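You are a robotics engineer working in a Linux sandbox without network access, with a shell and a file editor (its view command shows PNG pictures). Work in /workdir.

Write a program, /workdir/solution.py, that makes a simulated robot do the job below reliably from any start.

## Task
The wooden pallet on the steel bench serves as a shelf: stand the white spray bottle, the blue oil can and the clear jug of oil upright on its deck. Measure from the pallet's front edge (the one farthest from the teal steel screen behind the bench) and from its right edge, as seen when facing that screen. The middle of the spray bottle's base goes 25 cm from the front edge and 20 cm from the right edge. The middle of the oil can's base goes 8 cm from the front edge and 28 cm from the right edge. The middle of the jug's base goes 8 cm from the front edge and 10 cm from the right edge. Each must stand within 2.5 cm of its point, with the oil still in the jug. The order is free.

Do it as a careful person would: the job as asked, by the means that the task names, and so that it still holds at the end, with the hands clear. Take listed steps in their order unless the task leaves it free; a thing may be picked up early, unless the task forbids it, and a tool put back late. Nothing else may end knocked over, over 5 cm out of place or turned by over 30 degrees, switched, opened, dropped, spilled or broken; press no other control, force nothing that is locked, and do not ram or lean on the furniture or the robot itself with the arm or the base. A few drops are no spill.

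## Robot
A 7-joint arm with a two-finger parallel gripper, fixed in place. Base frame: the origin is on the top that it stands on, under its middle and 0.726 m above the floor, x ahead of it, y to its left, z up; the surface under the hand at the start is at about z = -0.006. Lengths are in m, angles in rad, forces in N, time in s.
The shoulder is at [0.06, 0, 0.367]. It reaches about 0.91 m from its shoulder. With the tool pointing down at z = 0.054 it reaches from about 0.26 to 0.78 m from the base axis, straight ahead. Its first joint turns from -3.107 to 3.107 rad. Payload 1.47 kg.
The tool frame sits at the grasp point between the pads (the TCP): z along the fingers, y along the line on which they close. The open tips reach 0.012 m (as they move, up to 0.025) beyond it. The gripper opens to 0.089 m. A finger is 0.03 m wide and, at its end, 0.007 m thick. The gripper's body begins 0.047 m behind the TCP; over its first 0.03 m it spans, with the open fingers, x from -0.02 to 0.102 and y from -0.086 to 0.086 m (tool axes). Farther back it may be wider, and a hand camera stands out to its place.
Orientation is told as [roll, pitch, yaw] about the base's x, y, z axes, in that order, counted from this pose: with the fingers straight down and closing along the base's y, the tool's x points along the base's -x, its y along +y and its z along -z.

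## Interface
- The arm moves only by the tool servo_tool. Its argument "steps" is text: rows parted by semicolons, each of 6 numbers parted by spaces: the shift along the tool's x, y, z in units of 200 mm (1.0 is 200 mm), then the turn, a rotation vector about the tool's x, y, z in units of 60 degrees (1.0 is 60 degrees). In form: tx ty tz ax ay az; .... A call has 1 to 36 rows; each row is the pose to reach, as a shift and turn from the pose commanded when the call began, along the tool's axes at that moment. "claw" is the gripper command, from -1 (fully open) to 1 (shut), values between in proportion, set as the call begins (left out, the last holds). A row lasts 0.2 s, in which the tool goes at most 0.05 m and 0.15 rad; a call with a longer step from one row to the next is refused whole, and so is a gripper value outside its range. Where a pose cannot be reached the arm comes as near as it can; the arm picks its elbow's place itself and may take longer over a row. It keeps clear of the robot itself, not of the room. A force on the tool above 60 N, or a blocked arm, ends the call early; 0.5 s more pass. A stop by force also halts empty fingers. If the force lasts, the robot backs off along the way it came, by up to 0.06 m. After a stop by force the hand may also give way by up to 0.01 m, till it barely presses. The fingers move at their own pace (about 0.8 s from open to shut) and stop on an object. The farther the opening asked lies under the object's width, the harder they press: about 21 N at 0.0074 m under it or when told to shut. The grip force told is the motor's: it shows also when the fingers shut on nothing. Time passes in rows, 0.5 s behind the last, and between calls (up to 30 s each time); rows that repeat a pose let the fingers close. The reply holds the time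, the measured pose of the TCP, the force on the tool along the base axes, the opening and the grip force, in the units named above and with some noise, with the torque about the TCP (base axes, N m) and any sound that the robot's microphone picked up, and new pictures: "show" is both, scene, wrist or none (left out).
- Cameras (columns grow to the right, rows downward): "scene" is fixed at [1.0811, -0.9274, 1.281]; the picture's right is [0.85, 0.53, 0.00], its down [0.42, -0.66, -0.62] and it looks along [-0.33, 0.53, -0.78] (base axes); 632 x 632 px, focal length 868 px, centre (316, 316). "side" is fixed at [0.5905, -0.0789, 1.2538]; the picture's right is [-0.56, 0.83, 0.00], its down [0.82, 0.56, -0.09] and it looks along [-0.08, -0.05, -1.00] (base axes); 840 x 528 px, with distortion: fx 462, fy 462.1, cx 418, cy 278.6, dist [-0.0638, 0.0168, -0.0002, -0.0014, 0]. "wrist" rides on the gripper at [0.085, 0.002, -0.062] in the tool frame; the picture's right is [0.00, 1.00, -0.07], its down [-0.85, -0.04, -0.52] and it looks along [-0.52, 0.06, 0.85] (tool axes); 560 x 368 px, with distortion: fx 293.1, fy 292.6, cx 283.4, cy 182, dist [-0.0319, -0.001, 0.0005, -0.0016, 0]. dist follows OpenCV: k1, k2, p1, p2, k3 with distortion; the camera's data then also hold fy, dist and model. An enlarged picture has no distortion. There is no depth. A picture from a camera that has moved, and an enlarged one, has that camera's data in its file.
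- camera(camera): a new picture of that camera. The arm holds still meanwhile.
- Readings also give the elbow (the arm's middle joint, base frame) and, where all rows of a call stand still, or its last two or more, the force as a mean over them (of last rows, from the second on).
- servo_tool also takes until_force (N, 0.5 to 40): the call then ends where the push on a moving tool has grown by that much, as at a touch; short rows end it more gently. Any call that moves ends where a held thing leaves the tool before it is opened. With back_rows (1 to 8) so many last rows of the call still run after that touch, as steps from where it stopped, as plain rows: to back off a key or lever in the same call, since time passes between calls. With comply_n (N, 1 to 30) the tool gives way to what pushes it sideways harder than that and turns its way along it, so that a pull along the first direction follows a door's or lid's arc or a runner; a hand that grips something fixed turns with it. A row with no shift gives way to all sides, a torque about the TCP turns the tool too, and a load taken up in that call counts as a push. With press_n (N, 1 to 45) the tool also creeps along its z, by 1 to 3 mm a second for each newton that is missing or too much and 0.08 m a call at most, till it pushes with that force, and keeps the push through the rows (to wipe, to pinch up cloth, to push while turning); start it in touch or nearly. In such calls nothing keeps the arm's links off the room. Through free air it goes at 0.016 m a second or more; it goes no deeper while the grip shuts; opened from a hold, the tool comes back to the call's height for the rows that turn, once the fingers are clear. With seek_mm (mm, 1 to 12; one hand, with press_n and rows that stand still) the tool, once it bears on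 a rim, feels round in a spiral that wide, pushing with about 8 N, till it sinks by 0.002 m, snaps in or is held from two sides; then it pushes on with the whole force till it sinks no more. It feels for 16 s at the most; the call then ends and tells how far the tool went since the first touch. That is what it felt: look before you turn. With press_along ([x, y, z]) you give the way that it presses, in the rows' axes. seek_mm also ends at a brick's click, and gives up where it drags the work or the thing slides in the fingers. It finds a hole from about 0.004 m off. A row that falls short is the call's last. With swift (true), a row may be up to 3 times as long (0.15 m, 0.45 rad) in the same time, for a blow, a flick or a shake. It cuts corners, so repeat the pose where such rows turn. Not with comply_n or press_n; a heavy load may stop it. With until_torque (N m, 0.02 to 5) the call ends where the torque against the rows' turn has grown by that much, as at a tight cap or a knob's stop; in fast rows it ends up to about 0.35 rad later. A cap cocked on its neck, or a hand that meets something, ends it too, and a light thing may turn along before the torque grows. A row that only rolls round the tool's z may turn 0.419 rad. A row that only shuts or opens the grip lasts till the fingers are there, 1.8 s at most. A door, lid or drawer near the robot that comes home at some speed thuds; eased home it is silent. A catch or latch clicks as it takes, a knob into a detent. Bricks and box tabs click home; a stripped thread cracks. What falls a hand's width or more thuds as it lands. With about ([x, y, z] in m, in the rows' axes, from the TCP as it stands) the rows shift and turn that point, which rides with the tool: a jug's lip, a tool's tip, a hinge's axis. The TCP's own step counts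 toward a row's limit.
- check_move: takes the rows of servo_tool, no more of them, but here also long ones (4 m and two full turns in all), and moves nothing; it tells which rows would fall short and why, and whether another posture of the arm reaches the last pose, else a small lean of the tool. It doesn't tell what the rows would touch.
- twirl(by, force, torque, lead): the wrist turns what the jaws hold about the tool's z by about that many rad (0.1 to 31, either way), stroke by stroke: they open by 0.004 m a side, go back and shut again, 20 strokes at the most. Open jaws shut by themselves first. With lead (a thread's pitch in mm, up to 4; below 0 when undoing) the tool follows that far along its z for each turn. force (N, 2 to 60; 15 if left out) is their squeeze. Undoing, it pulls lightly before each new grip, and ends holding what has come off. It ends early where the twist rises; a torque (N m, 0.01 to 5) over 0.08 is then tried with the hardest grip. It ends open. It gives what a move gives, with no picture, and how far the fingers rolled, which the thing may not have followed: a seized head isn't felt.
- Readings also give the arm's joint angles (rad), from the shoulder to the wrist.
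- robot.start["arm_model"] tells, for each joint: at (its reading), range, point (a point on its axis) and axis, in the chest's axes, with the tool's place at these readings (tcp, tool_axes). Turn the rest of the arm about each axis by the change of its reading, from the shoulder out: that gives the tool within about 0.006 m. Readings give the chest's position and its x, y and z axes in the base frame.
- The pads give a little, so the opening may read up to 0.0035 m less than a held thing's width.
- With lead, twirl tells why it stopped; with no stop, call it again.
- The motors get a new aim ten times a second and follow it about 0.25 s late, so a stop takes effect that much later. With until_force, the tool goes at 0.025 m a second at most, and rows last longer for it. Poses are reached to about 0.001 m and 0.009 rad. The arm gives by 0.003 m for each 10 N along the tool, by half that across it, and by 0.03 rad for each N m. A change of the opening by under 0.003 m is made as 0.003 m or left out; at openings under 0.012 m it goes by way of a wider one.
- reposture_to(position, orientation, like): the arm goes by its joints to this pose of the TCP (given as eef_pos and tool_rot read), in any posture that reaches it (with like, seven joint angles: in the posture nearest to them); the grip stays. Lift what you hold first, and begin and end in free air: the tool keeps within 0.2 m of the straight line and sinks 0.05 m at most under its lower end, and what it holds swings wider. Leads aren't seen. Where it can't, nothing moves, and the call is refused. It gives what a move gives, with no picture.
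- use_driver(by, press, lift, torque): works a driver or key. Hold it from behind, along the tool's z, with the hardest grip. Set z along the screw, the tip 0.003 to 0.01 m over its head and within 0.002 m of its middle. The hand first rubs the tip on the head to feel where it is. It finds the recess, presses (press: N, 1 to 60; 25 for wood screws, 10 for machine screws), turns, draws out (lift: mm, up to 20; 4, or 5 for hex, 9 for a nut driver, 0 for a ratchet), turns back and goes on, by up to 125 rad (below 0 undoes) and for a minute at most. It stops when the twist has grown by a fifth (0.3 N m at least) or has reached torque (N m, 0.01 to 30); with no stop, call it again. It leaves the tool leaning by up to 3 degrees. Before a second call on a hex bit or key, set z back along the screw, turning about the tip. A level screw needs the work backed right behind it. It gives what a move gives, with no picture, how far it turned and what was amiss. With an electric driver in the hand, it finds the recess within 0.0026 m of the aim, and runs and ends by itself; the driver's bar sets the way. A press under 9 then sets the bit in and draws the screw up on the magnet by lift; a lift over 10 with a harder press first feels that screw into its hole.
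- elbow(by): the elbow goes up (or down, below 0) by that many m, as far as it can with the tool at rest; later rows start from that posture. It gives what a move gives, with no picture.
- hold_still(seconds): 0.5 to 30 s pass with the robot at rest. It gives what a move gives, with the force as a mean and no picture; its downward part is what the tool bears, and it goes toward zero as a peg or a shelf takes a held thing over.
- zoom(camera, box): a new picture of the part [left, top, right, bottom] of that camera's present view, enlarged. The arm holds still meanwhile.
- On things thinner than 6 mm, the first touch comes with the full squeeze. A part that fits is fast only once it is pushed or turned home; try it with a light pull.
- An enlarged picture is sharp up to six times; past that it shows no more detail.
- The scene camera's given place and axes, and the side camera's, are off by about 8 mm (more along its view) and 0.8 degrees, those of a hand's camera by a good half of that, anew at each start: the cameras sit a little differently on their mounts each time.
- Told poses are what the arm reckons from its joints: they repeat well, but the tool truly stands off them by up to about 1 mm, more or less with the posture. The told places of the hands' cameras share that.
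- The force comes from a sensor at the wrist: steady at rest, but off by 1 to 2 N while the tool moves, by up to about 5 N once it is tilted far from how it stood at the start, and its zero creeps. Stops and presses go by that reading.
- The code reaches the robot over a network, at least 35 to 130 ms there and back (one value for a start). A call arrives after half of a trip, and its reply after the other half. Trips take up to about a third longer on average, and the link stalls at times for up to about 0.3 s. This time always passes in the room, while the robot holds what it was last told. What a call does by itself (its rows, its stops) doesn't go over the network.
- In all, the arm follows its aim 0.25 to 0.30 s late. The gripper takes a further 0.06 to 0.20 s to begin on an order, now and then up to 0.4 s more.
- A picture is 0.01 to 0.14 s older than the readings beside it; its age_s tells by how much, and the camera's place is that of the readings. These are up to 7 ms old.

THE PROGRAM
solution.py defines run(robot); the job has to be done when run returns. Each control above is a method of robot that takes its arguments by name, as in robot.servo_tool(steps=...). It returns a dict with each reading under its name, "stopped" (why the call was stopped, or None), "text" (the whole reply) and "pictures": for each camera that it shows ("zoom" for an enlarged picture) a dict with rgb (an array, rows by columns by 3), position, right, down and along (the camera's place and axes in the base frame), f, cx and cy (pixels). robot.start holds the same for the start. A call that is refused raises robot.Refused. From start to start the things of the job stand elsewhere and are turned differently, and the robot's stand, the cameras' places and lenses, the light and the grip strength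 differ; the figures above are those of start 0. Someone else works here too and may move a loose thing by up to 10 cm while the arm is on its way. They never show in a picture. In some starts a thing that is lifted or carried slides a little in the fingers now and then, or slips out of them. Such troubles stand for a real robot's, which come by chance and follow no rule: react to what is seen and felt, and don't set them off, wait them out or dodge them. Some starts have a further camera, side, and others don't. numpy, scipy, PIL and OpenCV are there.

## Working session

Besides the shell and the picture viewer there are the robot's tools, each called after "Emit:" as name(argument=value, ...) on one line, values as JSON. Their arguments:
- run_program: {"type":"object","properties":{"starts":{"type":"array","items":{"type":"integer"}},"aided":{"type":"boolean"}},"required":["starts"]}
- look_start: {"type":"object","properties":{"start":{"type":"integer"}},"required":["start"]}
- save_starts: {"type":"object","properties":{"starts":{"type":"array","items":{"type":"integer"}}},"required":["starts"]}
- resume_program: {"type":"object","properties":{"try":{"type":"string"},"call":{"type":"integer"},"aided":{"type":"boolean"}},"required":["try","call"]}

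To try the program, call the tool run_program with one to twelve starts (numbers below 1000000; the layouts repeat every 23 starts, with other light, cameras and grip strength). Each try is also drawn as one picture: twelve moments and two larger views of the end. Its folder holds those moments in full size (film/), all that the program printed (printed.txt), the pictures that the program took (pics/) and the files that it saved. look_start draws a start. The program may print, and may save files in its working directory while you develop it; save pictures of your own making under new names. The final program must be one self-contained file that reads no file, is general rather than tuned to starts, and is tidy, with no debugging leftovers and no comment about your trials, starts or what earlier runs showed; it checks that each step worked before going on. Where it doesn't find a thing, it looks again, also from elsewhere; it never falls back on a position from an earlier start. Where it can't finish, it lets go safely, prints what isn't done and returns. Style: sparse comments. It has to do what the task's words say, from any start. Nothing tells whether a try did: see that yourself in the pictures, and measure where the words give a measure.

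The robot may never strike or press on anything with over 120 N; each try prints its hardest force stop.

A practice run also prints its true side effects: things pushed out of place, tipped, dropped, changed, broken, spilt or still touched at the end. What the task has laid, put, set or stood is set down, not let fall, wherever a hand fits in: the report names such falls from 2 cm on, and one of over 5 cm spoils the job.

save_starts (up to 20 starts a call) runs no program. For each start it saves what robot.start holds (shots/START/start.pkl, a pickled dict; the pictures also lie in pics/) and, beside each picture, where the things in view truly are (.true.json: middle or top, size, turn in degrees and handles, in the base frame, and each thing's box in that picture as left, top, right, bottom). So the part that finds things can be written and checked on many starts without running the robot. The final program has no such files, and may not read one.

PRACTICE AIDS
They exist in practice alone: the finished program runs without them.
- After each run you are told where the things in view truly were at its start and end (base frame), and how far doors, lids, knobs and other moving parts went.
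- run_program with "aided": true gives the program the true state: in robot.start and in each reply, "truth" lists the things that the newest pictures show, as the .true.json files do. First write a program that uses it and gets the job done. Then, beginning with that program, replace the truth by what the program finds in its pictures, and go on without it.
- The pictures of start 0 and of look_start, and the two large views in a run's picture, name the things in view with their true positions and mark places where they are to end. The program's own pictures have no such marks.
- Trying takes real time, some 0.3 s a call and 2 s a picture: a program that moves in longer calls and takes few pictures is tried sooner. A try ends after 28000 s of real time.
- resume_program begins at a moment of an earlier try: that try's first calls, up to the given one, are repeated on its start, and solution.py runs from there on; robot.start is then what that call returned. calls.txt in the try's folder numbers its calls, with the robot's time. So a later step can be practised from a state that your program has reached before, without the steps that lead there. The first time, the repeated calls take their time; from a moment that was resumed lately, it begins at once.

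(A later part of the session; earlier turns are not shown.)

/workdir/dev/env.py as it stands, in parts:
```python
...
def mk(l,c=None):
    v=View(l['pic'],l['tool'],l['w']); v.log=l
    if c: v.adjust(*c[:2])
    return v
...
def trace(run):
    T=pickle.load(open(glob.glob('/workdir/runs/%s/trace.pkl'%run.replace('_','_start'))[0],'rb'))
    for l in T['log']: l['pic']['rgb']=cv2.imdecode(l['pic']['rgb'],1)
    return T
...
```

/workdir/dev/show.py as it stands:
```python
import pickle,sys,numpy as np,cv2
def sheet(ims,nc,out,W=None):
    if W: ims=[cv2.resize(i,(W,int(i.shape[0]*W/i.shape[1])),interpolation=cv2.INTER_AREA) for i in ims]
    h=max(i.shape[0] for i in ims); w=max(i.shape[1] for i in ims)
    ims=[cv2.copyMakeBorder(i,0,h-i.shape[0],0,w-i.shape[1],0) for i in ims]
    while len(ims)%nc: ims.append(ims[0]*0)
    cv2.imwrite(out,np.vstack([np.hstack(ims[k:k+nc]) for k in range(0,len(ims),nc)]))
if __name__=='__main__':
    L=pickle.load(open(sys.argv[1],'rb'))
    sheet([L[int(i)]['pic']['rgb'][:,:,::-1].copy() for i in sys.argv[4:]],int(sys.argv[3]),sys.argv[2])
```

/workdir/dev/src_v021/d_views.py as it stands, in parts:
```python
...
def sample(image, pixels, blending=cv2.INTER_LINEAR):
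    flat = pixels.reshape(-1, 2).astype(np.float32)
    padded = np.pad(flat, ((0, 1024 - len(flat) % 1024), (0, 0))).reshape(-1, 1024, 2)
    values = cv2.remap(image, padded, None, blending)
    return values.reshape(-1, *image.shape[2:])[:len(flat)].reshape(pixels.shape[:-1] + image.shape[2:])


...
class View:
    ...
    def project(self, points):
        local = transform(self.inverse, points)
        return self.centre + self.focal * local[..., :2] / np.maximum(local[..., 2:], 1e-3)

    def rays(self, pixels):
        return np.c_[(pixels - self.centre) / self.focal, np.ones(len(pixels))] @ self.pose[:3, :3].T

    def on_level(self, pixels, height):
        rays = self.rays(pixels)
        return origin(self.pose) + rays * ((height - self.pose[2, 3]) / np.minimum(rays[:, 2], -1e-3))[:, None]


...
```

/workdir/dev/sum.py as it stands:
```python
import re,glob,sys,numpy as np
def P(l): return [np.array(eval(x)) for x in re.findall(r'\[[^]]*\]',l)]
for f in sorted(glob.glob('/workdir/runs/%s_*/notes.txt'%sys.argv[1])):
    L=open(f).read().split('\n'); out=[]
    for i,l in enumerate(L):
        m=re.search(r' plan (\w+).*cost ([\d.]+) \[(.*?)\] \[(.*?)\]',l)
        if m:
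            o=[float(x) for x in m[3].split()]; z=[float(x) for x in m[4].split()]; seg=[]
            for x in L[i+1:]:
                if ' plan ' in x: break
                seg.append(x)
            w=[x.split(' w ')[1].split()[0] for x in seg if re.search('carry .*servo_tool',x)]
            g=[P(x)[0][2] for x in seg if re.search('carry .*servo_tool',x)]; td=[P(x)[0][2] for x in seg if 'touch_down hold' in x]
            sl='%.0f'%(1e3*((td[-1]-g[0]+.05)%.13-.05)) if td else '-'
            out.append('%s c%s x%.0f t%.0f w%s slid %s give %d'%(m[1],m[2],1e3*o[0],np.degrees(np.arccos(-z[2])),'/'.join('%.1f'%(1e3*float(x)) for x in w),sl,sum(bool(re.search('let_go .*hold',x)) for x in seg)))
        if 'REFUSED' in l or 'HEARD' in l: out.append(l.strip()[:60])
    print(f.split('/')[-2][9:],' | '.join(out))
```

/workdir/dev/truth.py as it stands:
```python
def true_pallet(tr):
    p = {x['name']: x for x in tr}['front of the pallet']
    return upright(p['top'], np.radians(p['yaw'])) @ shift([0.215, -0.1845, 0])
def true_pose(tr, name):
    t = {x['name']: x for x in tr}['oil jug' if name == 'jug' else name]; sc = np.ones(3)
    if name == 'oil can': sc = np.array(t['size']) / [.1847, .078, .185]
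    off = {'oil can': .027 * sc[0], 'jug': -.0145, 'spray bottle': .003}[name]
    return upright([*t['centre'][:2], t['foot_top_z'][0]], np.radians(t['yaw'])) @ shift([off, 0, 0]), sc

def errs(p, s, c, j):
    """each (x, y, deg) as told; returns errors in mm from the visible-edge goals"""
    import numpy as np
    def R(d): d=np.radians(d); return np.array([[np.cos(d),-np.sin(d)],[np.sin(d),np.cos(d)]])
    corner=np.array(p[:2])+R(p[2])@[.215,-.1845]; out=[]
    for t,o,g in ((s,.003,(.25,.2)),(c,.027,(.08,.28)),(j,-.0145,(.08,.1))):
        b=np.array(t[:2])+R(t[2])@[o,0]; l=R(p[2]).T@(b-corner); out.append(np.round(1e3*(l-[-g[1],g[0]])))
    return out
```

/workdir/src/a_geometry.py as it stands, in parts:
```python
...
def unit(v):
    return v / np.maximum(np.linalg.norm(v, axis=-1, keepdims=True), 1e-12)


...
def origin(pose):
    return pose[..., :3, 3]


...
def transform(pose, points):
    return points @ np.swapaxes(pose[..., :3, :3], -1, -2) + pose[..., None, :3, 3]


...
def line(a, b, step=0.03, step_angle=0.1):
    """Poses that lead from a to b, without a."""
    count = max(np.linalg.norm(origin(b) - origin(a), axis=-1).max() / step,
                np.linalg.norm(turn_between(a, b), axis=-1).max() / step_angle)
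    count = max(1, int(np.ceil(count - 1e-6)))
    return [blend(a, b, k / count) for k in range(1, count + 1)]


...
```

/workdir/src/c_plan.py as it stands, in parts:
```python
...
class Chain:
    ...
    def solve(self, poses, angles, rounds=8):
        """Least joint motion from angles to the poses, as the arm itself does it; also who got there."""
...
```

Emit:
run_program(starts=[1020,1037,1041,1045,1025,1029,1031])

```text
start 1020: the program ran to its end; ended at 326 s after 150 calls; force stops 0; side effects: none; picture: runs/022_start1020/film.png
truly, at the start (base frame, m): spray bottle middle [0.395, 0.209, 0.131], turned -139.0 degrees; front of the pallet top [0.766, 0.168, 0.126], turned -135.0 degrees; oil can middle [0.52, 0.341, 0.094], turned -50.0 degrees; oil jug middle [0.297, 0.3, 0.068], turned -136.0 degrees; spray bottle trigger middle [0.422, 0.233, 0.221], turned to -0.0 degrees (shut 0.0, open 20.0)
truly, at the end (base frame, m): spray bottle middle [0.804, 0.111, 0.261], turned 168.0 degrees; front of the pallet top [0.766, 0.168, 0.126], turned -135.0 degrees; oil can middle [0.721, 0.314, 0.224], turned -73.0 degrees; oil jug middle [0.598, 0.161, 0.198], turned -171.0 degrees; spray bottle trigger middle [0.839, 0.104, 0.351], turned to -0.0 degrees (shut 0.0, open 20.0); lined carton right flap middle [0.922, 0.276, 0.233], turned to 256.0 degrees (shut 0.0, open 256.0); paper wrapper middle [0.872, 0.411, 0.161], its own corners [[0.851, 0.367, 0.163], [0.907, 0.442, 0.163], [0.893, 0.457, 0.155], [0.831, 0.383, 0.155]], 29% lying open; lined carton near flap middle [0.847, 0.537, 0.271], turned to 186.0 degrees (shut 0.0, open 186.0); paper wrapper middle [0.859, 0.422, 0.141], its own corners [[0.88, 0.467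, 0.145], [0.822, 0.392, 0.145], [0.84, 0.376, 0.134], [0.899, 0.451, 0.135]], 30% lying open; paper wrapper middle [0.895, 0.393, 0.162], its own corners [[0.917, 0.437, 0.166], [0.859, 0.362, 0.166], [0.874, 0.348, 0.154], [0.935, 0.422, 0.153]], 28% lying open; paper wrapper middle [0.886, 0.4, 0.141], its own corners [[0.865, 0.355, 0.145], [0.923, 0.431, 0.145], [0.906, 0.446, 0.133], [0.846, 0.371, 0.136]], 29% lying open; paper wrapper middle [0.907, 0.383, 0.141], its own corners [[0.928, 0.428, 0.145], [0.87, 0.353, 0.145], [0.888, 0.337, 0.134], [0.947, 0.412, 0.136]], 28% lying open; paper wrapper middle [0.943, 0.354, 0.161], its own corners [[0.922, 0.309, 0.164], [0.977, 0.385, 0.163], [0.964, 0.399, 0.156], [0.903, 0.325, 0.156]], 28% lying open; paper wrapper middle [0.933, 0.362, 0.141], its own corners [[0.911, 0.318, 0.147], [0.969, 0.394, 0.146], [0.954, 0.408, 0.134], [0.894, 0.332, 0.134]], 29% lying open; loose paper wrapper middle [0.658, 0.402, 0.005], its own corners [[0.674, 0.449, 0.0], [0.622, 0.368, 0.0], [0.651, 0.349, -0.004], [0.703, 0.43, -0.002]], 38% lying open; paper wrapper middle [0.967, 0.336, 0.161], its own corners [[0.988, 0.38, 0.165], [0.931, 0.305, 0.164], [0.945, 0.29, 0.151], [1.006, 0.363, 0.153]], 29% lying open
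truly, parts that move: spray bottle trigger turns from 0 (shut) to 20 (open) degrees: -0 at the start, -0 to -0 on the way, -0 at the end; flapped carton left flap turns from 0 (shut) to 130 (open) degrees: 130 at the start, 130 to 130 on the way, 130 at the end; flapped carton right flap turns from 0 (shut) to 178 (open) degrees: 178 at the start, 178 to 178 on the way, 178 at the end; lined carton right flap turns from 0 (shut) to 256 (open) degrees: 256 at the start, 256 to 256 on the way, 256 at the end; lined carton near flap turns from 0 (shut) to 186 (open) degrees: 186 at the start, 186 to 186 on the way, 186 at the end
The spray bottle stands 0 mm from its point.
The oil can stands 8 mm from its point.
The jug stands 4 mm from its point.

start 1037: the program ran to its end; ended at 324 s after 155 calls; force stops 0; side effects: none; picture: runs/022_start1037/film.png
truly, at the start (base frame, m): spray bottle middle [0.341, 0.104, 0.126], turned -141.0 degrees; front of the pallet top [0.85, 0.146, 0.121], turned -142.0 degrees; oil can middle [0.618, 0.358, 0.084], turned -49.0 degrees; oil jug middle [0.327, 0.324, 0.064], turned -140.0 degrees; spray bottle trigger middle [0.369, 0.126, 0.216], turned to -0.0 degrees (shut 0.0, open 20.0)
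truly, at the end (base frame, m): spray bottle middle [0.879, 0.083, 0.256], turned 128.0 degrees; front of the pallet top [0.85, 0.146, 0.121], turned -142.0 degrees; oil can middle [0.833, 0.24, 0.214], turned 88.0 degrees; oil jug middle [0.681, 0.153, 0.194], turned -159.0 degrees; spray bottle trigger middle [0.901, 0.054, 0.346], turned to -0.0 degrees (shut 0.0, open 20.0); lined carton right flap middle [1.018, 0.236, 0.228], turned to 256.0 degrees (shut 0.0, open 256.0); paper wrapper middle [0.983, 0.376, 0.157], its own corners [[0.957, 0.333, 0.158], [1.022, 0.402, 0.158], [1.01, 0.418, 0.151], [0.94, 0.352, 0.151]], 29% lying open; lined carton near flap middle [0.973, 0.503, 0.266], turned to 186.0 degrees (shut 0.0, open 186.0); paper wrapper middle [0.972, 0.388, 0.136], its own corners [[0.998, 0.43, 0.141], [0.932, 0.362, 0.14], [0.947, 0.344, 0.13], [1.015, 0.412, 0.131]], 30% lying open; paper wrapper middle [1.005, 0.355, 0.157], its own corners [[1.032, 0.396, 0.162], [0.965, 0.328, 0.162], [0.978, 0.312, 0.149], [1.047, 0.378, 0.149]], 28% lying open; paper wrapper middle [0.996, 0.363, 0.136], its own corners [[0.97, 0.321, 0.141], [1.037, 0.389, 0.141], [1.021, 0.406, 0.129], [0.953, 0.338, 0.131]], 29% lying open; paper wrapper middle [1.015, 0.343, 0.137], its own corners [[1.041, 0.386, 0.141], [0.975, 0.317, 0.141], [0.991, 0.3, 0.129], [1.058, 0.368, 0.131]], 28% lying open; paper wrapper middle [1.047, 0.31, 0.157], its own corners [[1.022, 0.268, 0.159], [1.085, 0.337, 0.159], [1.074, 0.353, 0.152], [1.004, 0.286, 0.151]], 28% lying open; paper wrapper middle [1.038, 0.32, 0.137], its own corners [[1.012, 0.278, 0.142], [1.078, 0.347, 0.142], [1.064, 0.362, 0.129], [0.996, 0.295, 0.129]], 29% lying open; loose paper wrapper middle [0.77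, 0.39, 0.0], its own corners [[0.791, 0.435, -0.004], [0.73, 0.361, -0.005], [0.757, 0.339, -0.009], [0.818, 0.413, -0.006]], 38% lying open; paper wrapper middle [1.069, 0.289, 0.157], its own corners [[1.095, 0.331, 0.16], [1.03, 0.263, 0.16], [1.042, 0.247, 0.147], [1.111, 0.312, 0.149]], 29% lying open
truly, parts that move: spray bottle trigger turns from 0 (shut) to 20 (open) degrees: -0 at the start, -0 to -0 on the way, -0 at the end; flapped carton left flap turns from 0 (shut) to 130 (open) degrees: 130 at the start, 130 to 130 on the way, 130 at the end; flapped carton right flap turns from 0 (shut) to 178 (open) degrees: 178 at the start, 178 to 178 on the way, 178 at the end; lined carton right flap turns from 0 (shut) to 256 (open) degrees: 256 at the start, 256 to 256 on the way, 256 at the end; flapped carton near flap turns from 0 (shut) to 186 (open) degrees: 186 at the start, 186 to 186 on the way, 186 at the end; lined carton near flap turns from 0 (shut) to 186 (open) degrees: 186 at the start, 186 to 186 on the way, 186 at the end
The spray bottle stands 1 mm from its point.
The oil can stands 0 mm from its point.
The jug stands 3 mm from its point.

start 1041: the program ran to its end; ended at 390 s after 194 calls; force stops 0; side effects: none; picture: runs/022_start1041/film.png
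truly, at the start (base frame, m): spray bottle middle [0.531, 0.063, 0.13], turned 179.0 degrees; front of the pallet top [0.854, -0.343, 0.125], turned -179.0 degrees; oil can middle [0.674, 0.072, 0.085], turned -93.0 degrees; oil jug middle [0.343, -0.072, 0.068], turned 179.0 degrees; flapped carton left flap middle [0.3, -0.396, 0.124], turned to 130.0 degrees (shut 0.0, open 130.0); crumpled plastic bag middle [0.187, -0.395, 0.118]; flapped carton near flap middle [0.208, -0.241, 0.089], turned to 186.0 degrees (shut 0.0, open 186.0); flapped carton right flap middle [0.085, -0.385, 0.102], turned to 178.0 degrees (shut 0.0, open 178.0); flapped carton middle [0.2, -0.391, 0.045], turned 177.0 degrees; rusty steel sleeve middle [0.476, -0.301, 0.088], turned 157.0 degrees; steel sleeve middle [0.459, -0.272, 0.062], turned 2.0 degrees; steel sleeve middle [0.443, -0.419, 0.058], turned -86.0 degrees
truly, at the end (base frame, m): spray bottle middle [0.841, -0.407, 0.26], turned -153.0 degrees; front of the pallet top [0.854, -0.343, 0.125], turned -179.0 degrees; oil can middle [0.931, -0.214, 0.215], turned -124.0 degrees; oil jug middle [0.724, -0.244, 0.198], turned -159.0 degrees; spray bottle trigger middle [0.874, -0.391, 0.351], turned to -0.0 degrees (shut 0.0, open 20.0); lined carton right flap middle [1.042, -0.374, 0.233], turned to 256.0 degrees (shut 0.0, open 256.0); paper wrapper middle [1.099, -0.241, 0.161], its own corners [[1.053, -0.259, 0.162], [1.146, -0.243, 0.162], [1.147, -0.224, 0.155], [1.051, -0.233, 0.155]], 29% lying open; lined carton near flap middle [1.169, -0.133, 0.27], turned to 186.0 degrees (shut 0.0, open 186.0); paper wrapper middle [1.098, -0.225, 0.141], its own corners [[1.144, -0.207, 0.145], [1.05, -0.221, 0.144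], [1.052, -0.245, 0.134], [1.147, -0.232, 0.135]], 30% lying open; paper wrapper middle [1.104, -0.271, 0.162], its own corners [[1.15, -0.254, 0.166], [1.056, -0.268, 0.166], [1.057, -0.288, 0.153], [1.152, -0.278, 0.153]], 28% lying open; paper wrapper middle [1.102, -0.259, 0.141], its own corners [[1.056, -0.277, 0.145], [1.15, -0.263, 0.145], [1.148, -0.24, 0.133], [1.053, -0.253, 0.135]], 29% lying open; paper wrapper middle [1.106, -0.286, 0.141], its own corners [[1.152, -0.268, 0.145], [1.057, -0.282, 0.145], [1.059, -0.306, 0.134], [1.154, -0.293, 0.135]], 28% lying open; paper wrapper middle [1.111, -0.332, 0.161], its own corners [[1.065, -0.35, 0.163], [1.157, -0.334, 0.163], [1.158, -0.314, 0.156], [1.062, -0.325, 0.156]], 28% lying open; paper wrapper middle [1.109, -0.319, 0.141], its own corners [[1.063, -0.336, 0.147], [1.157, -0.322, 0.146], [1.156, -0.301, 0.133], [1.061, -0.313, 0.134]], 29% lying open; loose paper wrapper middle [0.939, -0.1, 0.005], its own corners [[0.983, -0.077, 0.0], [0.889, -0.099, -0.001], [0.897, -0.133, -0.004], [0.991, -0.111, -0.002]], 38% lying open; paper wrapper middle [1.115, -0.362, 0.161], its own corners [[1.162, -0.344, 0.165], [1.068, -0.359, 0.164], [1.068, -0.379, 0.151], [1.163, -0.369, 0.153]], 29% lying open
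truly, parts that move: flapped carton left flap turns from 0 (shut) to 130 (open) degrees: 130 at the start, 130 to 130 on the way, 130 at the end; flapped carton near flap turns from 0 (shut) to 186 (open) degrees: 186 at the start, 186 to 186 on the way, 186 at the end; flapped carton right flap turns from 0 (shut) to 178 (open) degrees: 178 at the start, 178 to 178 on the way, 178 at the end; spray bottle trigger turns from 0 (shut) to 20 (open) degrees: -0 at the start, -0 to -0 on the way, -0 at the end; lined carton near flap turns from 0 (shut) to 186 (open) degrees: 186 at the start, 186 to 186 on the way, 186 at the end; lined carton right flap turns from 0 (shut) to 256 (open) degrees: 256 at the start, 256 to 256 on the way, 256 at the end
The spray bottle stands 1 mm from its point.
The oil can stands 1 mm from its point.
The jug stands 2 mm from its point.

start 1045: the program ran to its end; ended at 321 s after 156 calls; force stops 0; side effects: none; picture: runs/022_start1045/film.png
truly, at the start (base frame, m): spray bottle middle [0.354, 0.476, 0.128], turned -135.0 degrees; front of the pallet top [0.816, 0.283, 0.123], turned -134.0 degrees; oil can middle [0.588, 0.476, 0.09], turned -47.0 degrees; oil jug middle [0.296, 0.22, 0.065], turned -138.0 degrees; flapped carton left flap middle [0.461, -0.147, 0.122], turned to 130.0 degrees (shut 0.0, open 130.0); rusty steel sleeve middle [0.469, -0.053, 0.086], turned -157.0 degrees; crumpled plastic bag middle [0.381, -0.227, 0.115]; flapped carton near flap middle [0.286, -0.102, 0.087], turned to 186.0 degrees (shut 0.0, open 186.0); steel sleeve middle [0.489, -0.008, 0.083], turned -171.0 degrees; steel sleeve middle [0.437, -0.045, 0.059], turned 47.0 degrees; steel sleeve middle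 [0.459, -0.023, 0.06], turned -6.0 degrees; steel sleeve middle [0.493, 0.002, 0.061], turned -34.0 degrees; steel sleeve middle [0.411, 0.006, 0.047], turned 52.0 degrees; steel sleeve middle [0.542, -0.01, 0.074], turned -108.0 degrees; steel sleeve middle [0.502, 0.049, 0.068], turned -6.0 degrees; steel sleeve middle [0.49, -0.04, 0.046], turned -130.0 degrees
truly, at the end (base frame, m): spray bottle middle [0.854, 0.226, 0.258], turned 153.0 degrees; front of the pallet top [0.816, 0.283, 0.123], turned -134.0 degrees; oil can middle [0.774, 0.43, 0.22], turned -70.0 degrees; oil jug middle [0.648, 0.268, 0.195], turned -155.0 degrees; spray bottle trigger middle [0.887, 0.209, 0.348], turned to -0.0 degrees (shut 0.0, open 20.0); lined carton right flap middle [0.97, 0.394, 0.23], turned to 256.0 degrees (shut 0.0, open 256.0); lined carton near flap middle [0.89, 0.653, 0.268], turned to 186.0 degrees (shut 0.0, open 186.0); paper wrapper middle [0.917, 0.528, 0.158], its own corners [[0.897, 0.483, 0.16], [0.952, 0.56, 0.16], [0.938, 0.574, 0.152], [0.877, 0.499, 0.153]], 29% lying open; paper wrapper middle [0.905, 0.538, 0.138], its own corners [[0.925, 0.583, 0.142], [0.868, 0.507, 0.142], [0.886, 0.492, 0.131], [0.944, 0.568, 0.133]], 30% lying open; paper wrapper middle [0.941, 0.51, 0.159], its own corners [[0.962, 0.555, 0.164], [0.906, 0.478, 0.163], [0.921, 0.465, 0.151], [0.98, 0.539, 0.15]], 28% lying open; paper wrapper middle [0.931, 0.517, 0.138], its own corners [[0.911, 0.472, 0.143], [0.969, 0.548, 0.142], [0.95, 0.564, 0.131], [0.893, 0.487, 0.133]], 29% lying open; paper wrapper middle [0.953, 0.5, 0.138], its own corners [[0.974, 0.546, 0.142], [0.916, 0.469, 0.142], [0.935, 0.454, 0.131], [0.993, 0.53, 0.133]], 28% lying open; paper wrapper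 middle [0.989, 0.472, 0.159], its own corners [[0.97, 0.426, 0.161], [1.024, 0.503, 0.161], [1.01, 0.517, 0.153], [0.95, 0.442, 0.153]], 28% lying open; paper wrapper middle [0.979, 0.48, 0.138], its own corners [[0.958, 0.435, 0.144], [1.015, 0.512, 0.143], [0.999, 0.526, 0.131], [0.941, 0.449, 0.131]], 29% lying open; loose paper wrapper middle [0.704, 0.514, 0.002], its own corners [[0.719, 0.562, -0.002], [0.668, 0.48, -0.003], [0.698, 0.461, -0.007], [0.748, 0.543, -0.005]], 38% lying open; paper wrapper middle [1.014, 0.454, 0.158], its own corners [[1.034, 0.499, 0.162], [0.978, 0.422, 0.161], [0.992, 0.408, 0.149], [1.053, 0.482, 0.15]], 29% lying open
truly, parts that move: flapped carton left flap turns from 0 (shut) to 130 (open) degrees: 130 at the start, 130 to 130 on the way, 130 at the end; flapped carton near flap turns from 0 (shut) to 186 (open) degrees: 186 at the start, 186 to 186 on the way, 186 at the end; spray bottle trigger turns from 0 (shut) to 20 (open) degrees: -0 at the start, -0 to -0 on the way, -0 at the end; lined carton right flap turns from 0 (shut) to 256 (open) degrees: 256 at the start, 256 to 256 on the way, 256 at the end; lined carton near flap turns from 0 (shut) to 186 (open) degrees: 186 at the start, 186 to 186 on the way, 186 at the end; small carton near flap turns from 0 (shut) to 172 (open) degrees: 172 at the start, 172 to 172 on the way, 172 at the end
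The spray bottle stands 1 mm from its point.
The oil can stands 1 mm from its point.
The jug stands 2 mm from its point.

start 1025: the program ran to its end; ended at 351 s after 163 calls; force stops 0; side effects: none; picture: runs/022_start1025/film.png
truly, at the start (base frame, m): spray bottle middle [0.406, -0.47, 0.125], turned 135.0 degrees; front of the pallet top [0.066, -0.647, 0.12], turned 134.0 degrees; oil can middle [0.573, -0.579, 0.081], turned -142.0 degrees; oil jug middle [0.266, -0.333, 0.063], turned 138.0 degrees; spray bottle trigger middle [0.432, -0.496, 0.216], turned to -0.0 degrees (shut 0.0, open 20.0)
truly, at the end (base frame, m): spray bottle middle [0.009, -0.682, 0.255], turned 112.0 degrees; front of the pallet top [0.066, -0.647, 0.12], turned 134.0 degrees; oil can middle [0.215, -0.615, 0.211], turned -169.0 degrees; oil jug middle [0.06, -0.479, 0.193], turned 108.0 degrees; spray bottle trigger middle [0.023, -0.716, 0.346], turned to -0.0 degrees (shut 0.0, open 20.0); lined carton near flap middle [0.433, -0.738, 0.265], turned to 186.0 degrees (shut 0.0, open 186.0); paper wrapper middle [0.306, -0.76, 0.156], its own corners [[0.262, -0.738, 0.157], [0.336, -0.796, 0.157], [0.351, -0.783, 0.15], [0.279, -0.719, 0.15]], 29% lying open; lined carton right flap middle [0.17, -0.807, 0.228], turned to 256.0 degrees (shut 0.0, open 256.0); paper wrapper middle [0.287, -0.783, 0.157], its own corners [[0.331, -0.806, 0.161], [0.257, -0.746, 0.161], [0.243, -0.76, 0.148], [0.315, -0.823, 0.148]], 28% lying open; paper wrapper middle [0.295, -0.774, 0.136], its own corners [[0.25, -0.752, 0.14], [0.324, -0.812, 0.14], [0.34, -0.795, 0.128], [0.266, -0.733, 0.13]], 29% lying open; paper wrapper middle [0.277, -0.795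, 0.136], its own corners [[0.321, -0.817, 0.14], [0.247, -0.756, 0.14], [0.231, -0.774, 0.129], [0.305, -0.835, 0.13]], 28% lying open; paper wrapper middle [0.247, -0.829, 0.156], its own corners [[0.202, -0.808, 0.158], [0.277, -0.865, 0.158], [0.291, -0.852, 0.151], [0.219, -0.789, 0.151]], 28% lying open; paper wrapper middle [0.256, -0.819, 0.136], its own corners [[0.212, -0.797, 0.142], [0.286, -0.857, 0.141], [0.3, -0.842, 0.128], [0.227, -0.78, 0.129]], 29% lying open; loose paper wrapper middle [0.302, -0.546, 0.0], its own corners [[0.349, -0.563, -0.005], [0.269, -0.509, -0.006], [0.25, -0.538, -0.009], [0.329, -0.592, -0.007]], 38% lying open; paper wrapper middle [0.228, -0.853, 0.156], its own corners [[0.272, -0.875, 0.16], [0.198, -0.816, 0.159], [0.183, -0.83, 0.146], [0.254, -0.893, 0.148]], 29% lying open; paper wrapper middle [0.395, -0.812, 0.136], its own corners [[0.44, -0.834, 0.138], [0.365, -0.774, 0.138], [0.348, -0.792, 0.129], [0.423, -0.853, 0.133]], 29% lying open
truly, parts that move: spray bottle trigger turns from 0 (shut) to 20 (open) degrees: -0 at the start, -0 to -0 on the way, -0 at the end; lined carton near flap turns from 0 (shut) to 186 (open) degrees: 186 at the start, 186 to 186 on the way, 186 at the end; lined carton right flap turns from 0 (shut) to 256 (open) degrees: 256 at the start, 256 to 256 on the way, 256 at the end; waste carton right flap turns from 0 (shut) to 174 (open) degrees: 174 at the start, 174 to 174 on the way, 174 at the end
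The spray bottle stands 2 mm from its point.
The oil can stands 1 mm from its point.
The jug stands 3 mm from its point.

start 1029: the program ran to its end; ended at 427 s after 222 calls; force stops 0; side effects: none; picture: runs/022_start1029/film.png
truly, at the start (base frame, m): spray bottle middle [0.181, -0.162, 0.131], turned -97.0 degrees; front of the pallet top [0.408, -0.063, 0.126], turned -97.0 degrees; oil can middle [0.075, 0.356, 0.083], turned -2.0 degrees; oil jug middle [0.04, -0.405, 0.069], turned -97.0 degrees; spray bottle trigger middle [0.185, -0.126, 0.221], turned to -0.0 degrees (shut 0.0, open 20.0); steel sleeve middle [0.377, -0.397, 0.077], turned -67.0 degrees; steel sleeve middle [0.336, -0.431, 0.087], turned -130.0 degrees; steel sleeve middle [0.437, -0.393, 0.067], turned -91.0 degrees; steel sleeve middle [0.383, -0.372, 0.062], turned 14.0 degrees; flat cardboard box middle [0.758, -0.185, 0.256], turned -103.0 degrees; steel sleeve middle [0.308, -0.38, 0.071], turned 35.0 degrees; rusty steel sleeve middle [0.351, -0.478, 0.089], turned -116.0 degrees; steel sleeve middle [0.415, -0.421, 0.061], turned -85.0 degrees; steel sleeve middle [0.289, -0.359, 0.066], turned 89.0 degrees; steel sleeve middle [0.332, -0.422, 0.064], turned 7.0 degrees; steel sleeve middle [0.448, -0.42, 0.051], turned 31.0 degrees
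truly, at the end (base frame, m): spray bottle middle [0.469, -0.083, 0.261], turned -30.0 degrees; front of the pallet top [0.408, -0.063, 0.126], turned -97.0 degrees; oil can middle [0.337, 0.009, 0.213], turned 175.0 degrees; oil jug middle [0.305, -0.166, 0.199], turned 2.0 degrees; spray bottle trigger middle [0.438, -0.065, 0.351], turned to -0.0 degrees (shut 0.0, open 20.0); lined carton right flap middle [0.464, 0.119, 0.233], turned to 256.0 degrees (shut 0.0, open 256.0); lined carton near flap middle [0.243, 0.277, 0.271], turned to 186.0 degrees (shut 0.0, open 186.0); paper wrapper middle [0.37, 0.194, 0.162], its own corners [[0.36, 0.242, 0.167], [0.361, 0.147, 0.167], [0.381, 0.145, 0.154], [0.384, 0.241, 0.154]], 28% lying open; paper wrapper middle [0.34, 0.194, 0.162], its own corners [[0.352, 0.145, 0.163], [0.348, 0.24, 0.163], [0.329, 0.243, 0.156], [0.326, 0.147, 0.156]], 29% lying open; paper wrapper middle [0.432, 0.193, 0.162], its own corners [[0.444, 0.144, 0.164], [0.44, 0.238, 0.164], [0.421, 0.241, 0.157], [0.418, 0.145, 0.156]], 28% lying open; plastic liner bag middle [0.45, 0.302, 0.28]; paper wrapper middle [0.462, 0.193, 0.162], its own corners [[0.451, 0.241, 0.165], [0.453, 0.146, 0.164], [0.473, 0.144, 0.152], [0.476, 0.239, 0.153]], 29% lying open; paper wrapper middle [0.358, 0.194, 0.141], its own corners [[0.37, 0.145, 0.146], [0.369, 0.241, 0.146], [0.345, 0.242, 0.134], [0.346, 0.146, 0.136]], 29% lying open; paper wrapper middle [0.386, 0.194, 0.141], its own corners [[0.374, 0.242, 0.146], [0.375, 0.146, 0.146], [0.399, 0.145, 0.134], [0.399, 0.241, 0.136]], 28% lying open; paper wrapper middle [0.324, 0.194, 0.141], its own corners [[0.313, 0.242, 0.146], [0.314, 0.147, 0.145], [0.338, 0.146, 0.135], [0.337, 0.242, 0.136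]], 30% lying open; paper wrapper middle [0.419, 0.193, 0.142], its own corners [[0.429, 0.145, 0.147], [0.428, 0.24, 0.147], [0.407, 0.241, 0.134], [0.407, 0.145, 0.134]], 29% lying open
truly, parts that move: spray bottle trigger turns from 0 (shut) to 20 (open) degrees: -0 at the start, -0 to -0 on the way, -0 at the end; lined carton right flap turns from 0 (shut) to 256 (open) degrees: 256 at the start, 256 to 256 on the way, 256 at the end; lined carton far flap turns from 0 (shut) to 152 (open) degrees: 152 at the start, 152 to 152 on the way, 152 at the end; lined carton left flap turns from 0 (shut) to 178 (open) degrees: 178 at the start, 178 to 178 on the way, 178 at the end; lined carton near flap turns from 0 (shut) to 186 (open) degrees: 186 at the start, 186 to 186 on the way, 186 at the end; waste carton right flap turns from 0 (shut) to 174 (open) degrees: 174 at the start, 174 to 174 on the way, 174 at the end; small carton near flap turns from 0 (shut) to 172 (open) degrees: 172 at the start, 172 to 172 on the way, 172 at the end; flapped carton left flap turns from 0 (shut) to 130 (open) degrees: 130 at the start, 130 to 130 on the way, 130 at the end
The spray bottle stands 1 mm from its point.
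The oil can stands 3 mm from its point.
The jug stands 2 mm from its point.

start 1031: the program ran to its end; ended at 329 s after 156 calls; force stops 0; side effects: none; picture: runs/022_start1031/film.png
truly, at the start (base frame, m): spray bottle middle [0.483, -0.434, 0.126], turned 138.0 degrees; front of the pallet top [0.131, -0.704, 0.122], turned 135.0 degrees; oil can middle [0.598, -0.614, 0.08], turned -138.0 degrees; oil jug middle [0.209, -0.395, 0.064], turned 134.0 degrees; spray bottle trigger middle [0.51, -0.458, 0.217], turned to -0.0 degrees (shut 0.0, open 20.0)
truly, at the end (base frame, m): spray bottle middle [0.075, -0.742, 0.256], turned 95.0 degrees; front of the pallet top [0.131, -0.704, 0.122], turned 135.0 degrees; oil can middle [0.275, -0.663, 0.21], turned -155.0 degrees; oil jug middle [0.118, -0.536, 0.194], turned 121.0 degrees; spray bottle trigger middle [0.078, -0.779, 0.347], turned to -0.0 degrees (shut 0.0, open 20.0); lined carton right flap middle [0.241, -0.86, 0.229], turned to 256.0 degrees (shut 0.0, open 256.0); paper wrapper middle [0.376, -0.808, 0.157], its own corners [[0.331, -0.788, 0.158], [0.407, -0.843, 0.158], [0.421, -0.83, 0.151], [0.347, -0.768, 0.151]], 29% lying open; lined carton near flap middle [0.501, -0.783, 0.267], turned to 186.0 degrees (shut 0.0, open 186.0); paper wrapper middle [0.358, -0.832, 0.158], its own corners [[0.402, -0.854, 0.162], [0.326, -0.796, 0.162], [0.312, -0.811, 0.149], [0.386, -0.871, 0.149]], 28% lying open; paper wrapper middle [0.348, -0.844, 0.137], its own corners [[0.393, -0.865, 0.141], [0.317, -0.807, 0.141], [0.301, -0.825, 0.13], [0.377, -0.884, 0.132]], 28% lying open; paper wrapper middle [0.318, -0.88, 0.157], its own corners [[0.273, -0.859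, 0.159], [0.35, -0.914, 0.159], [0.364, -0.901, 0.152], [0.29, -0.84, 0.152]], 28% lying open; loose paper wrapper middle [0.364, -0.595, 0.001], its own corners [[0.412, -0.611, -0.004], [0.33, -0.559, -0.005], [0.312, -0.588, -0.008], [0.393, -0.64, -0.006]], 38% lying open; paper wrapper middle [0.327, -0.869, 0.137], its own corners [[0.282, -0.848, 0.143], [0.358, -0.906, 0.142], [0.372, -0.89, 0.129], [0.297, -0.831, 0.13]], 29% lying open; paper wrapper middle [0.3, -0.904, 0.157], its own corners [[0.345, -0.925, 0.161], [0.269, -0.868, 0.16], [0.255, -0.882, 0.147], [0.328, -0.943, 0.149]], 29% lying open; steel sleeve middle [0.434, -0.892, 0.159], turned 141.0 degrees; paper wrapper middle [0.436, -0.891, 0.158], its own corners [[0.479, -0.914, 0.164], [0.403, -0.856, 0.163], [0.391, -0.869, 0.147], [0.466, -0.929, 0.15]], 28% lying open
truly, parts that move: spray bottle trigger turns from 0 (shut) to 20 (open) degrees: -0 at the start, -0 to -0 on the way, -0 at the end; lined carton near flap turns from 0 (shut) to 186 (open) degrees: 186 at the start, 186 to 186 on the way, 186 at the end; lined carton right flap turns from 0 (shut) to 256 (open) degrees: 256 at the start, 256 to 256 on the way, 256 at the end; waste carton right flap turns from 0 (shut) to 174 (open) degrees: 174 at the start, 174 to 174 on the way, 174 at the end
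The spray bottle stands 0 mm from its point.
The oil can stands 0 mm from its point.
The jug stands 3 mm from its point.
```

```bash
cd /workdir; python dev/sum.py 022; python - <<'E'
exec(open('dev/truth.py').read())
for n,a in {1020:[(.766,.168,-135),(.804,.111,168),(.721,.314,-73),(.598,.161,-171)],1037:[(.85,.146,-142),(.879,.083,128),(.833,.24,88),(.681,.153,-159)],1041:[(.854,-.343,-179),(.841,-.407,-153),(.931,-.214,-124),(.724,-.244,-159)],1045:[(.816,.283,-134),(.854,.226,153),(.774,.43,-70),(.648,.268,-155)],1025:[(.066,-.647,134),(.009,-.682,112),(.215,-.615,-169),(.06,-.479,108)],1029:[(.408,-.063,-97),(.469,-.083,-30),(.337,.009,175),(.305,-.166,2)],1031:[(.131,-.704,135),(.075,-.742,95),(.275,-.663,-155),(.118,-.536,121)]}.items(): print(n,*errs(*a))
E
```

```text
1020 spray c1.94 x2 t78 w31.9/31.9 slid -0 give 5 | oil c7.54 x-10 t20 w9.3/9.3 slid 0 give 0 | oil c2.42 x67 t50 w4.0/3.7 slid 6 give 1 | jug c0.29 x5 t4 w5.6/5.6 slid 4 give 0
1025 spray c1.53 x2 t88 w32.0/32.0 slid 6 give 6 | oil c12.28 x-13 t75 w10.8/10.8 slid -0 give 0 | oil c2.90 x62 t60 w3.6/3.6 slid 0 give 1 | jug c0.26 x5 t4 w5.6/5.6 slid 2 give 0
1029 spray c1.97 x3 t88 w32.0/33.9/33.9/33.9 slid 12 give 5 | spray c0.93 x3 t88 w32.0/32.0 slid 0 give 5 | oil c15.49 x-10 t0 w9.3/9.3 slid 0 give 0 | oil c7.60 x58 t50 w3.5/3.5 slid 10 give 1 | jug c0.75 x5 t4 w6.1/5.8 slid 8 give 0
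1031 spray c1.08 x3 t88 w32.5/32.5 slid 0 give 5 | oil c11.69 x-13 t75 w10.4/10.4 slid 0 give 0 | oil c3.42 x60 t50 w3.6/3.6 slid 0 give 1 | jug c0.27 x5 t4 w5.6/5.6 slid 0 give 0
1037 spray c2.72 x1 t78 w32.4/32.0 slid 1 give 5 | oil c7.43 x-12 t10 w8.4/8.4 slid 2 give 0 | oil c1.87 x63 t70 w3.6/3.6 slid 1 give 1 | jug c0.39 x5 t4 w5.6/5.6 slid -0 give 0
1041 spray c2.01 x2 t88 w32.0/32.0 slid 6 give 6 | oil c7.85 x-10 t10 w8.5/8.5 slid 0 give 0 | oil c2.90 x61 t70 w3.2/3.2 slid 0 give 1 | jug c1.00 x5 t13 w6.0/4.8 slid 16 give 0 | jug c0.52 x24 t4 w5.6/5.6 slid 0 give 0
1045 spray c1.48 x2 t88 w32.0/32.0 slid -0 give 5 | oil c12.02 x-14 t67 w12.0/11.6 slid 0 give 0 | oil c2.81 x65 t50 w4.0/4.0 slid 1 give 1 | jug c0.45 x5 t4 w5.6/5.6 slid -0 give 0
1020 [ 0. -1.] [ 6. -7.] [-3. -1.]
1037 [ 1. -1.] [ 3. -1.] [-0. -1.]
1041 [ 2. -0.] [ 1. -1.] [-0. -2.]
1045 [ 0. -1.] [ 0. -4.] [-1. -1.]
1025 [ 2. -1.] [-1. -2.] [-3. -2.]
1029 [-1.  0.] [ 3. -2.] [2. 0.]
1031 [ 0. -1.] [ 1. -1.] [-1. -2.]
```

View /workdir/runs/022_start1029/film.png

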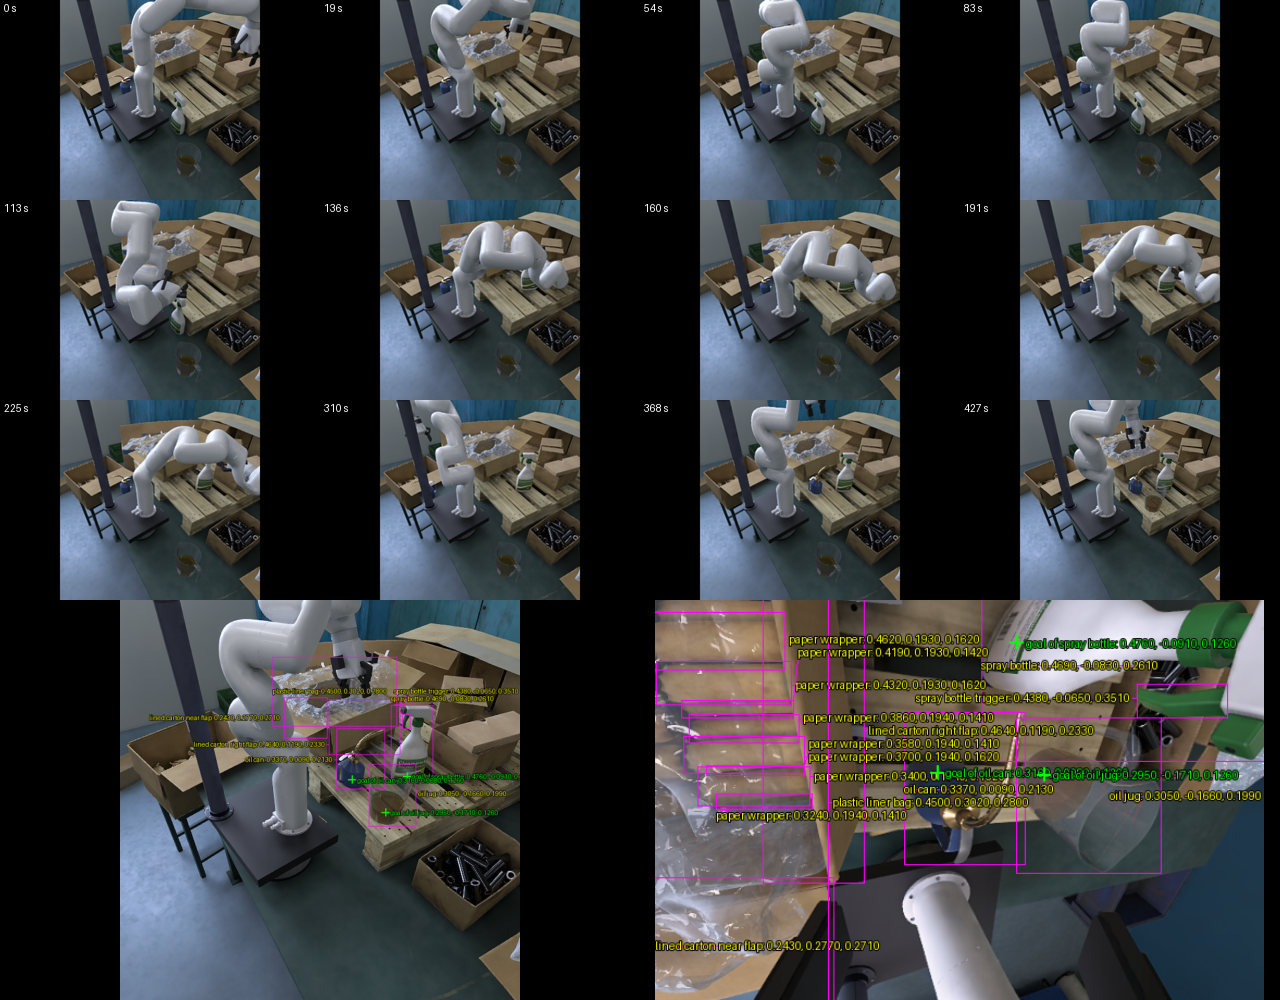

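```bash
cd /workdir; export OMP_NUM_THREADS=1; grep -h -E 'can' runs/021_start1013/notes.txt | cut -c1-150 | head -20; cat > dev/dbg4.py <<'E'
exec(open('/workdir/dev/env.py').read())
T=trace('021_1013'); c=T['cal']; pal=c[2]
V=[mk(l,c) for l in T['log'] if 'oil can' in l['tag']][:2]+[mk(T['log'][k],c) for k in (3,4)]
ims=[]
for v in V:
    im=v.rgb.copy()
    for z,col in ((0,(255,0,0)),(.04,(0,255,0))):
        for x in (-.58,-.62,-.66):
            p=v.project(transform(pal,np.array([[x,-.38,z],[x,-.1,z]]))).astype(int); cv2.line(im,tuple(p[0]),tuple(p[1]),col,1)
    ims.append(cv2.resize(im,(560,368)))
cv2.imwrite('v/a.png',np.vstack([np.hstack(ims[:2]),np.hstack(ims[2:])])[...,::-1])
E
python dev/dbg4.py; grep -l 'waste carton' shots/*/pics/*.true.json | head
```

```text
  24.1  search oil can #8 -> at [ 0.657  0.71  -0.006] yaw 39 lean 0 s [1. 1.] q 0.55
  24.1  search oil can #8 -> at [ 0.656  0.707 -0.003] yaw -45 lean 3 s [1. 1.] q 0.67
  61.6   search oil can #12 -> at [ 0.657  0.712 -0.006] yaw -47 lean 0 s [1.06 1.02] q 0.76
  61.6   search oil can #12 -> at [0.657 0.707 0.004] yaw -47 lean 2 s [1. 1.] q 0.64
  61.6  measure oil can #12 -> None
  85.9     has_moved oil can #15 -> False
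 138.4  plan oil can #19 -> None
 146.8     has_moved oil can #20 -> False
 186.3  plan oil can #24 -> None
 207.5   search oil can #28 -> at [ 0.657  0.712 -0.006] yaw -47 lean 0 s [1.06 1.03] q 0.79
 207.5   search oil can #28 -> at [ 0.658  0.712 -0.005] yaw -47 lean 0 s [1.06 1.02] q 0.82
 207.5  measure oil can #28 -> None
 207.5  plan oil can #28 -> None
```

View /workdir/v/a.png

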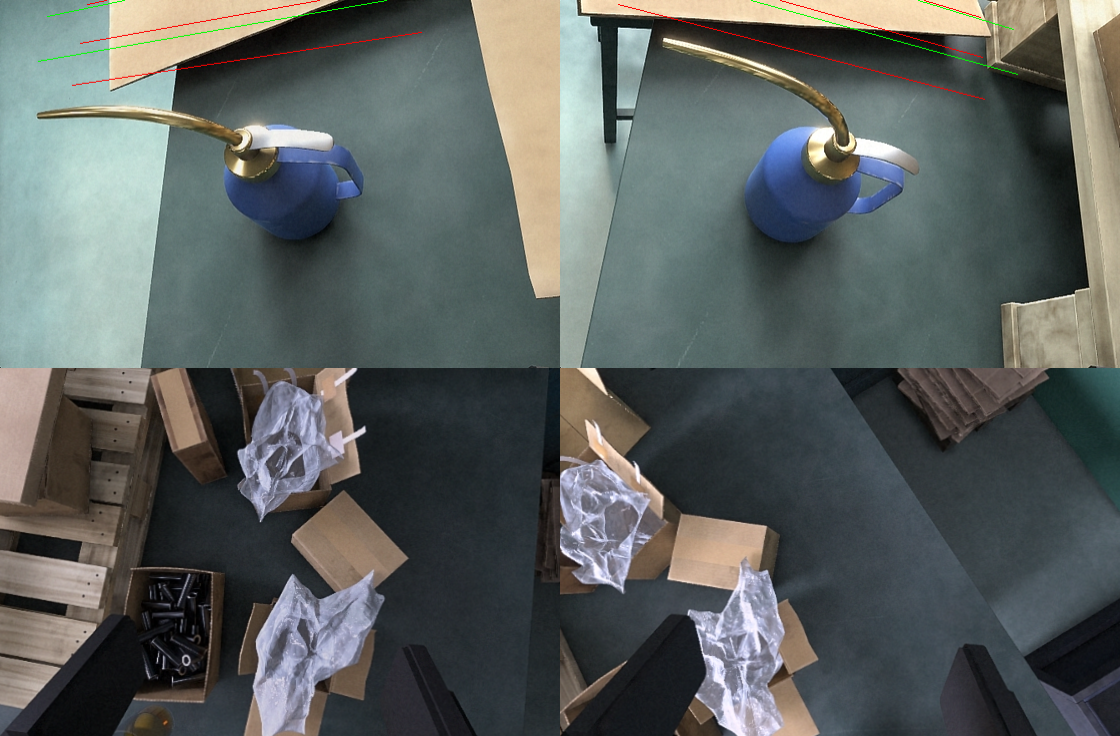

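```bash
cd /workdir; export OMP_NUM_THREADS=1; cat >> dev/dbg4.py <<'E'
ip=np.linalg.inv(pal)
def px(v,p): return np.array(p,float)*v.rgb.shape[1]/560
A=np.zeros((3,3)); b=np.zeros(3)
for v,p in zip(V,([[110,91]],[[18,13]])):
    r=unit(v.rays(px(v,p)))[0]; M=np.eye(3)-np.outer(r,r); A+=M; b+=M@origin(v.pose)
print((transform(ip,np.linalg.solve(A,b)[None])*1e3).round())
print((transform(ip,V[0].on_level(px(V[0],[[176,70],[141,365]]),pal[2,3]-.13))*1e3).round())
# top-down charts of the bench in the pallet's frame
ims=[]
for run in ['021_1013','022_1029','022_1025','022_1041','021_1019','021_1017','018_1011','018_1009']:
    T=trace(run); c=T['cal']; x,y=np.meshgrid(np.arange(-.8,.5,.0025),np.arange(.05,-.5,-.0025))
    P=transform(c[2],np.dstack([x,y,0*x-.13])); im=np.zeros(x.shape+(3,),np.uint8); best=np.zeros(x.shape)
    for l in T['log']:
        v=mk(l,c); p=v.project(P); w=sample(v.free,p)*unit(origin(v.pose)-P)[...,2]; m=w>best; im[m]=sample(v.rgb,p)[m]; best[m]=w[m]
    for yy in (-.125,-.3,-.35): im[int((.05-yy)/.0025),::4]=(255,0,0)
    im[::4,80]=(255,0,0); ims.append(np.pad((255*(im/255)**.6).astype(np.uint8),((0,4),(0,4),(0,0))))
cv2.imwrite('v/a.jpg',np.vstack([np.hstack(ims[i:i+2]) for i in range(0,8,2)])[...,::-1])
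E
python dev/dbg4.py
```

```text
[[-630. -419.  -96.]]
[[-665. -364. -130.]
 [-362. -365. -130.]]
```

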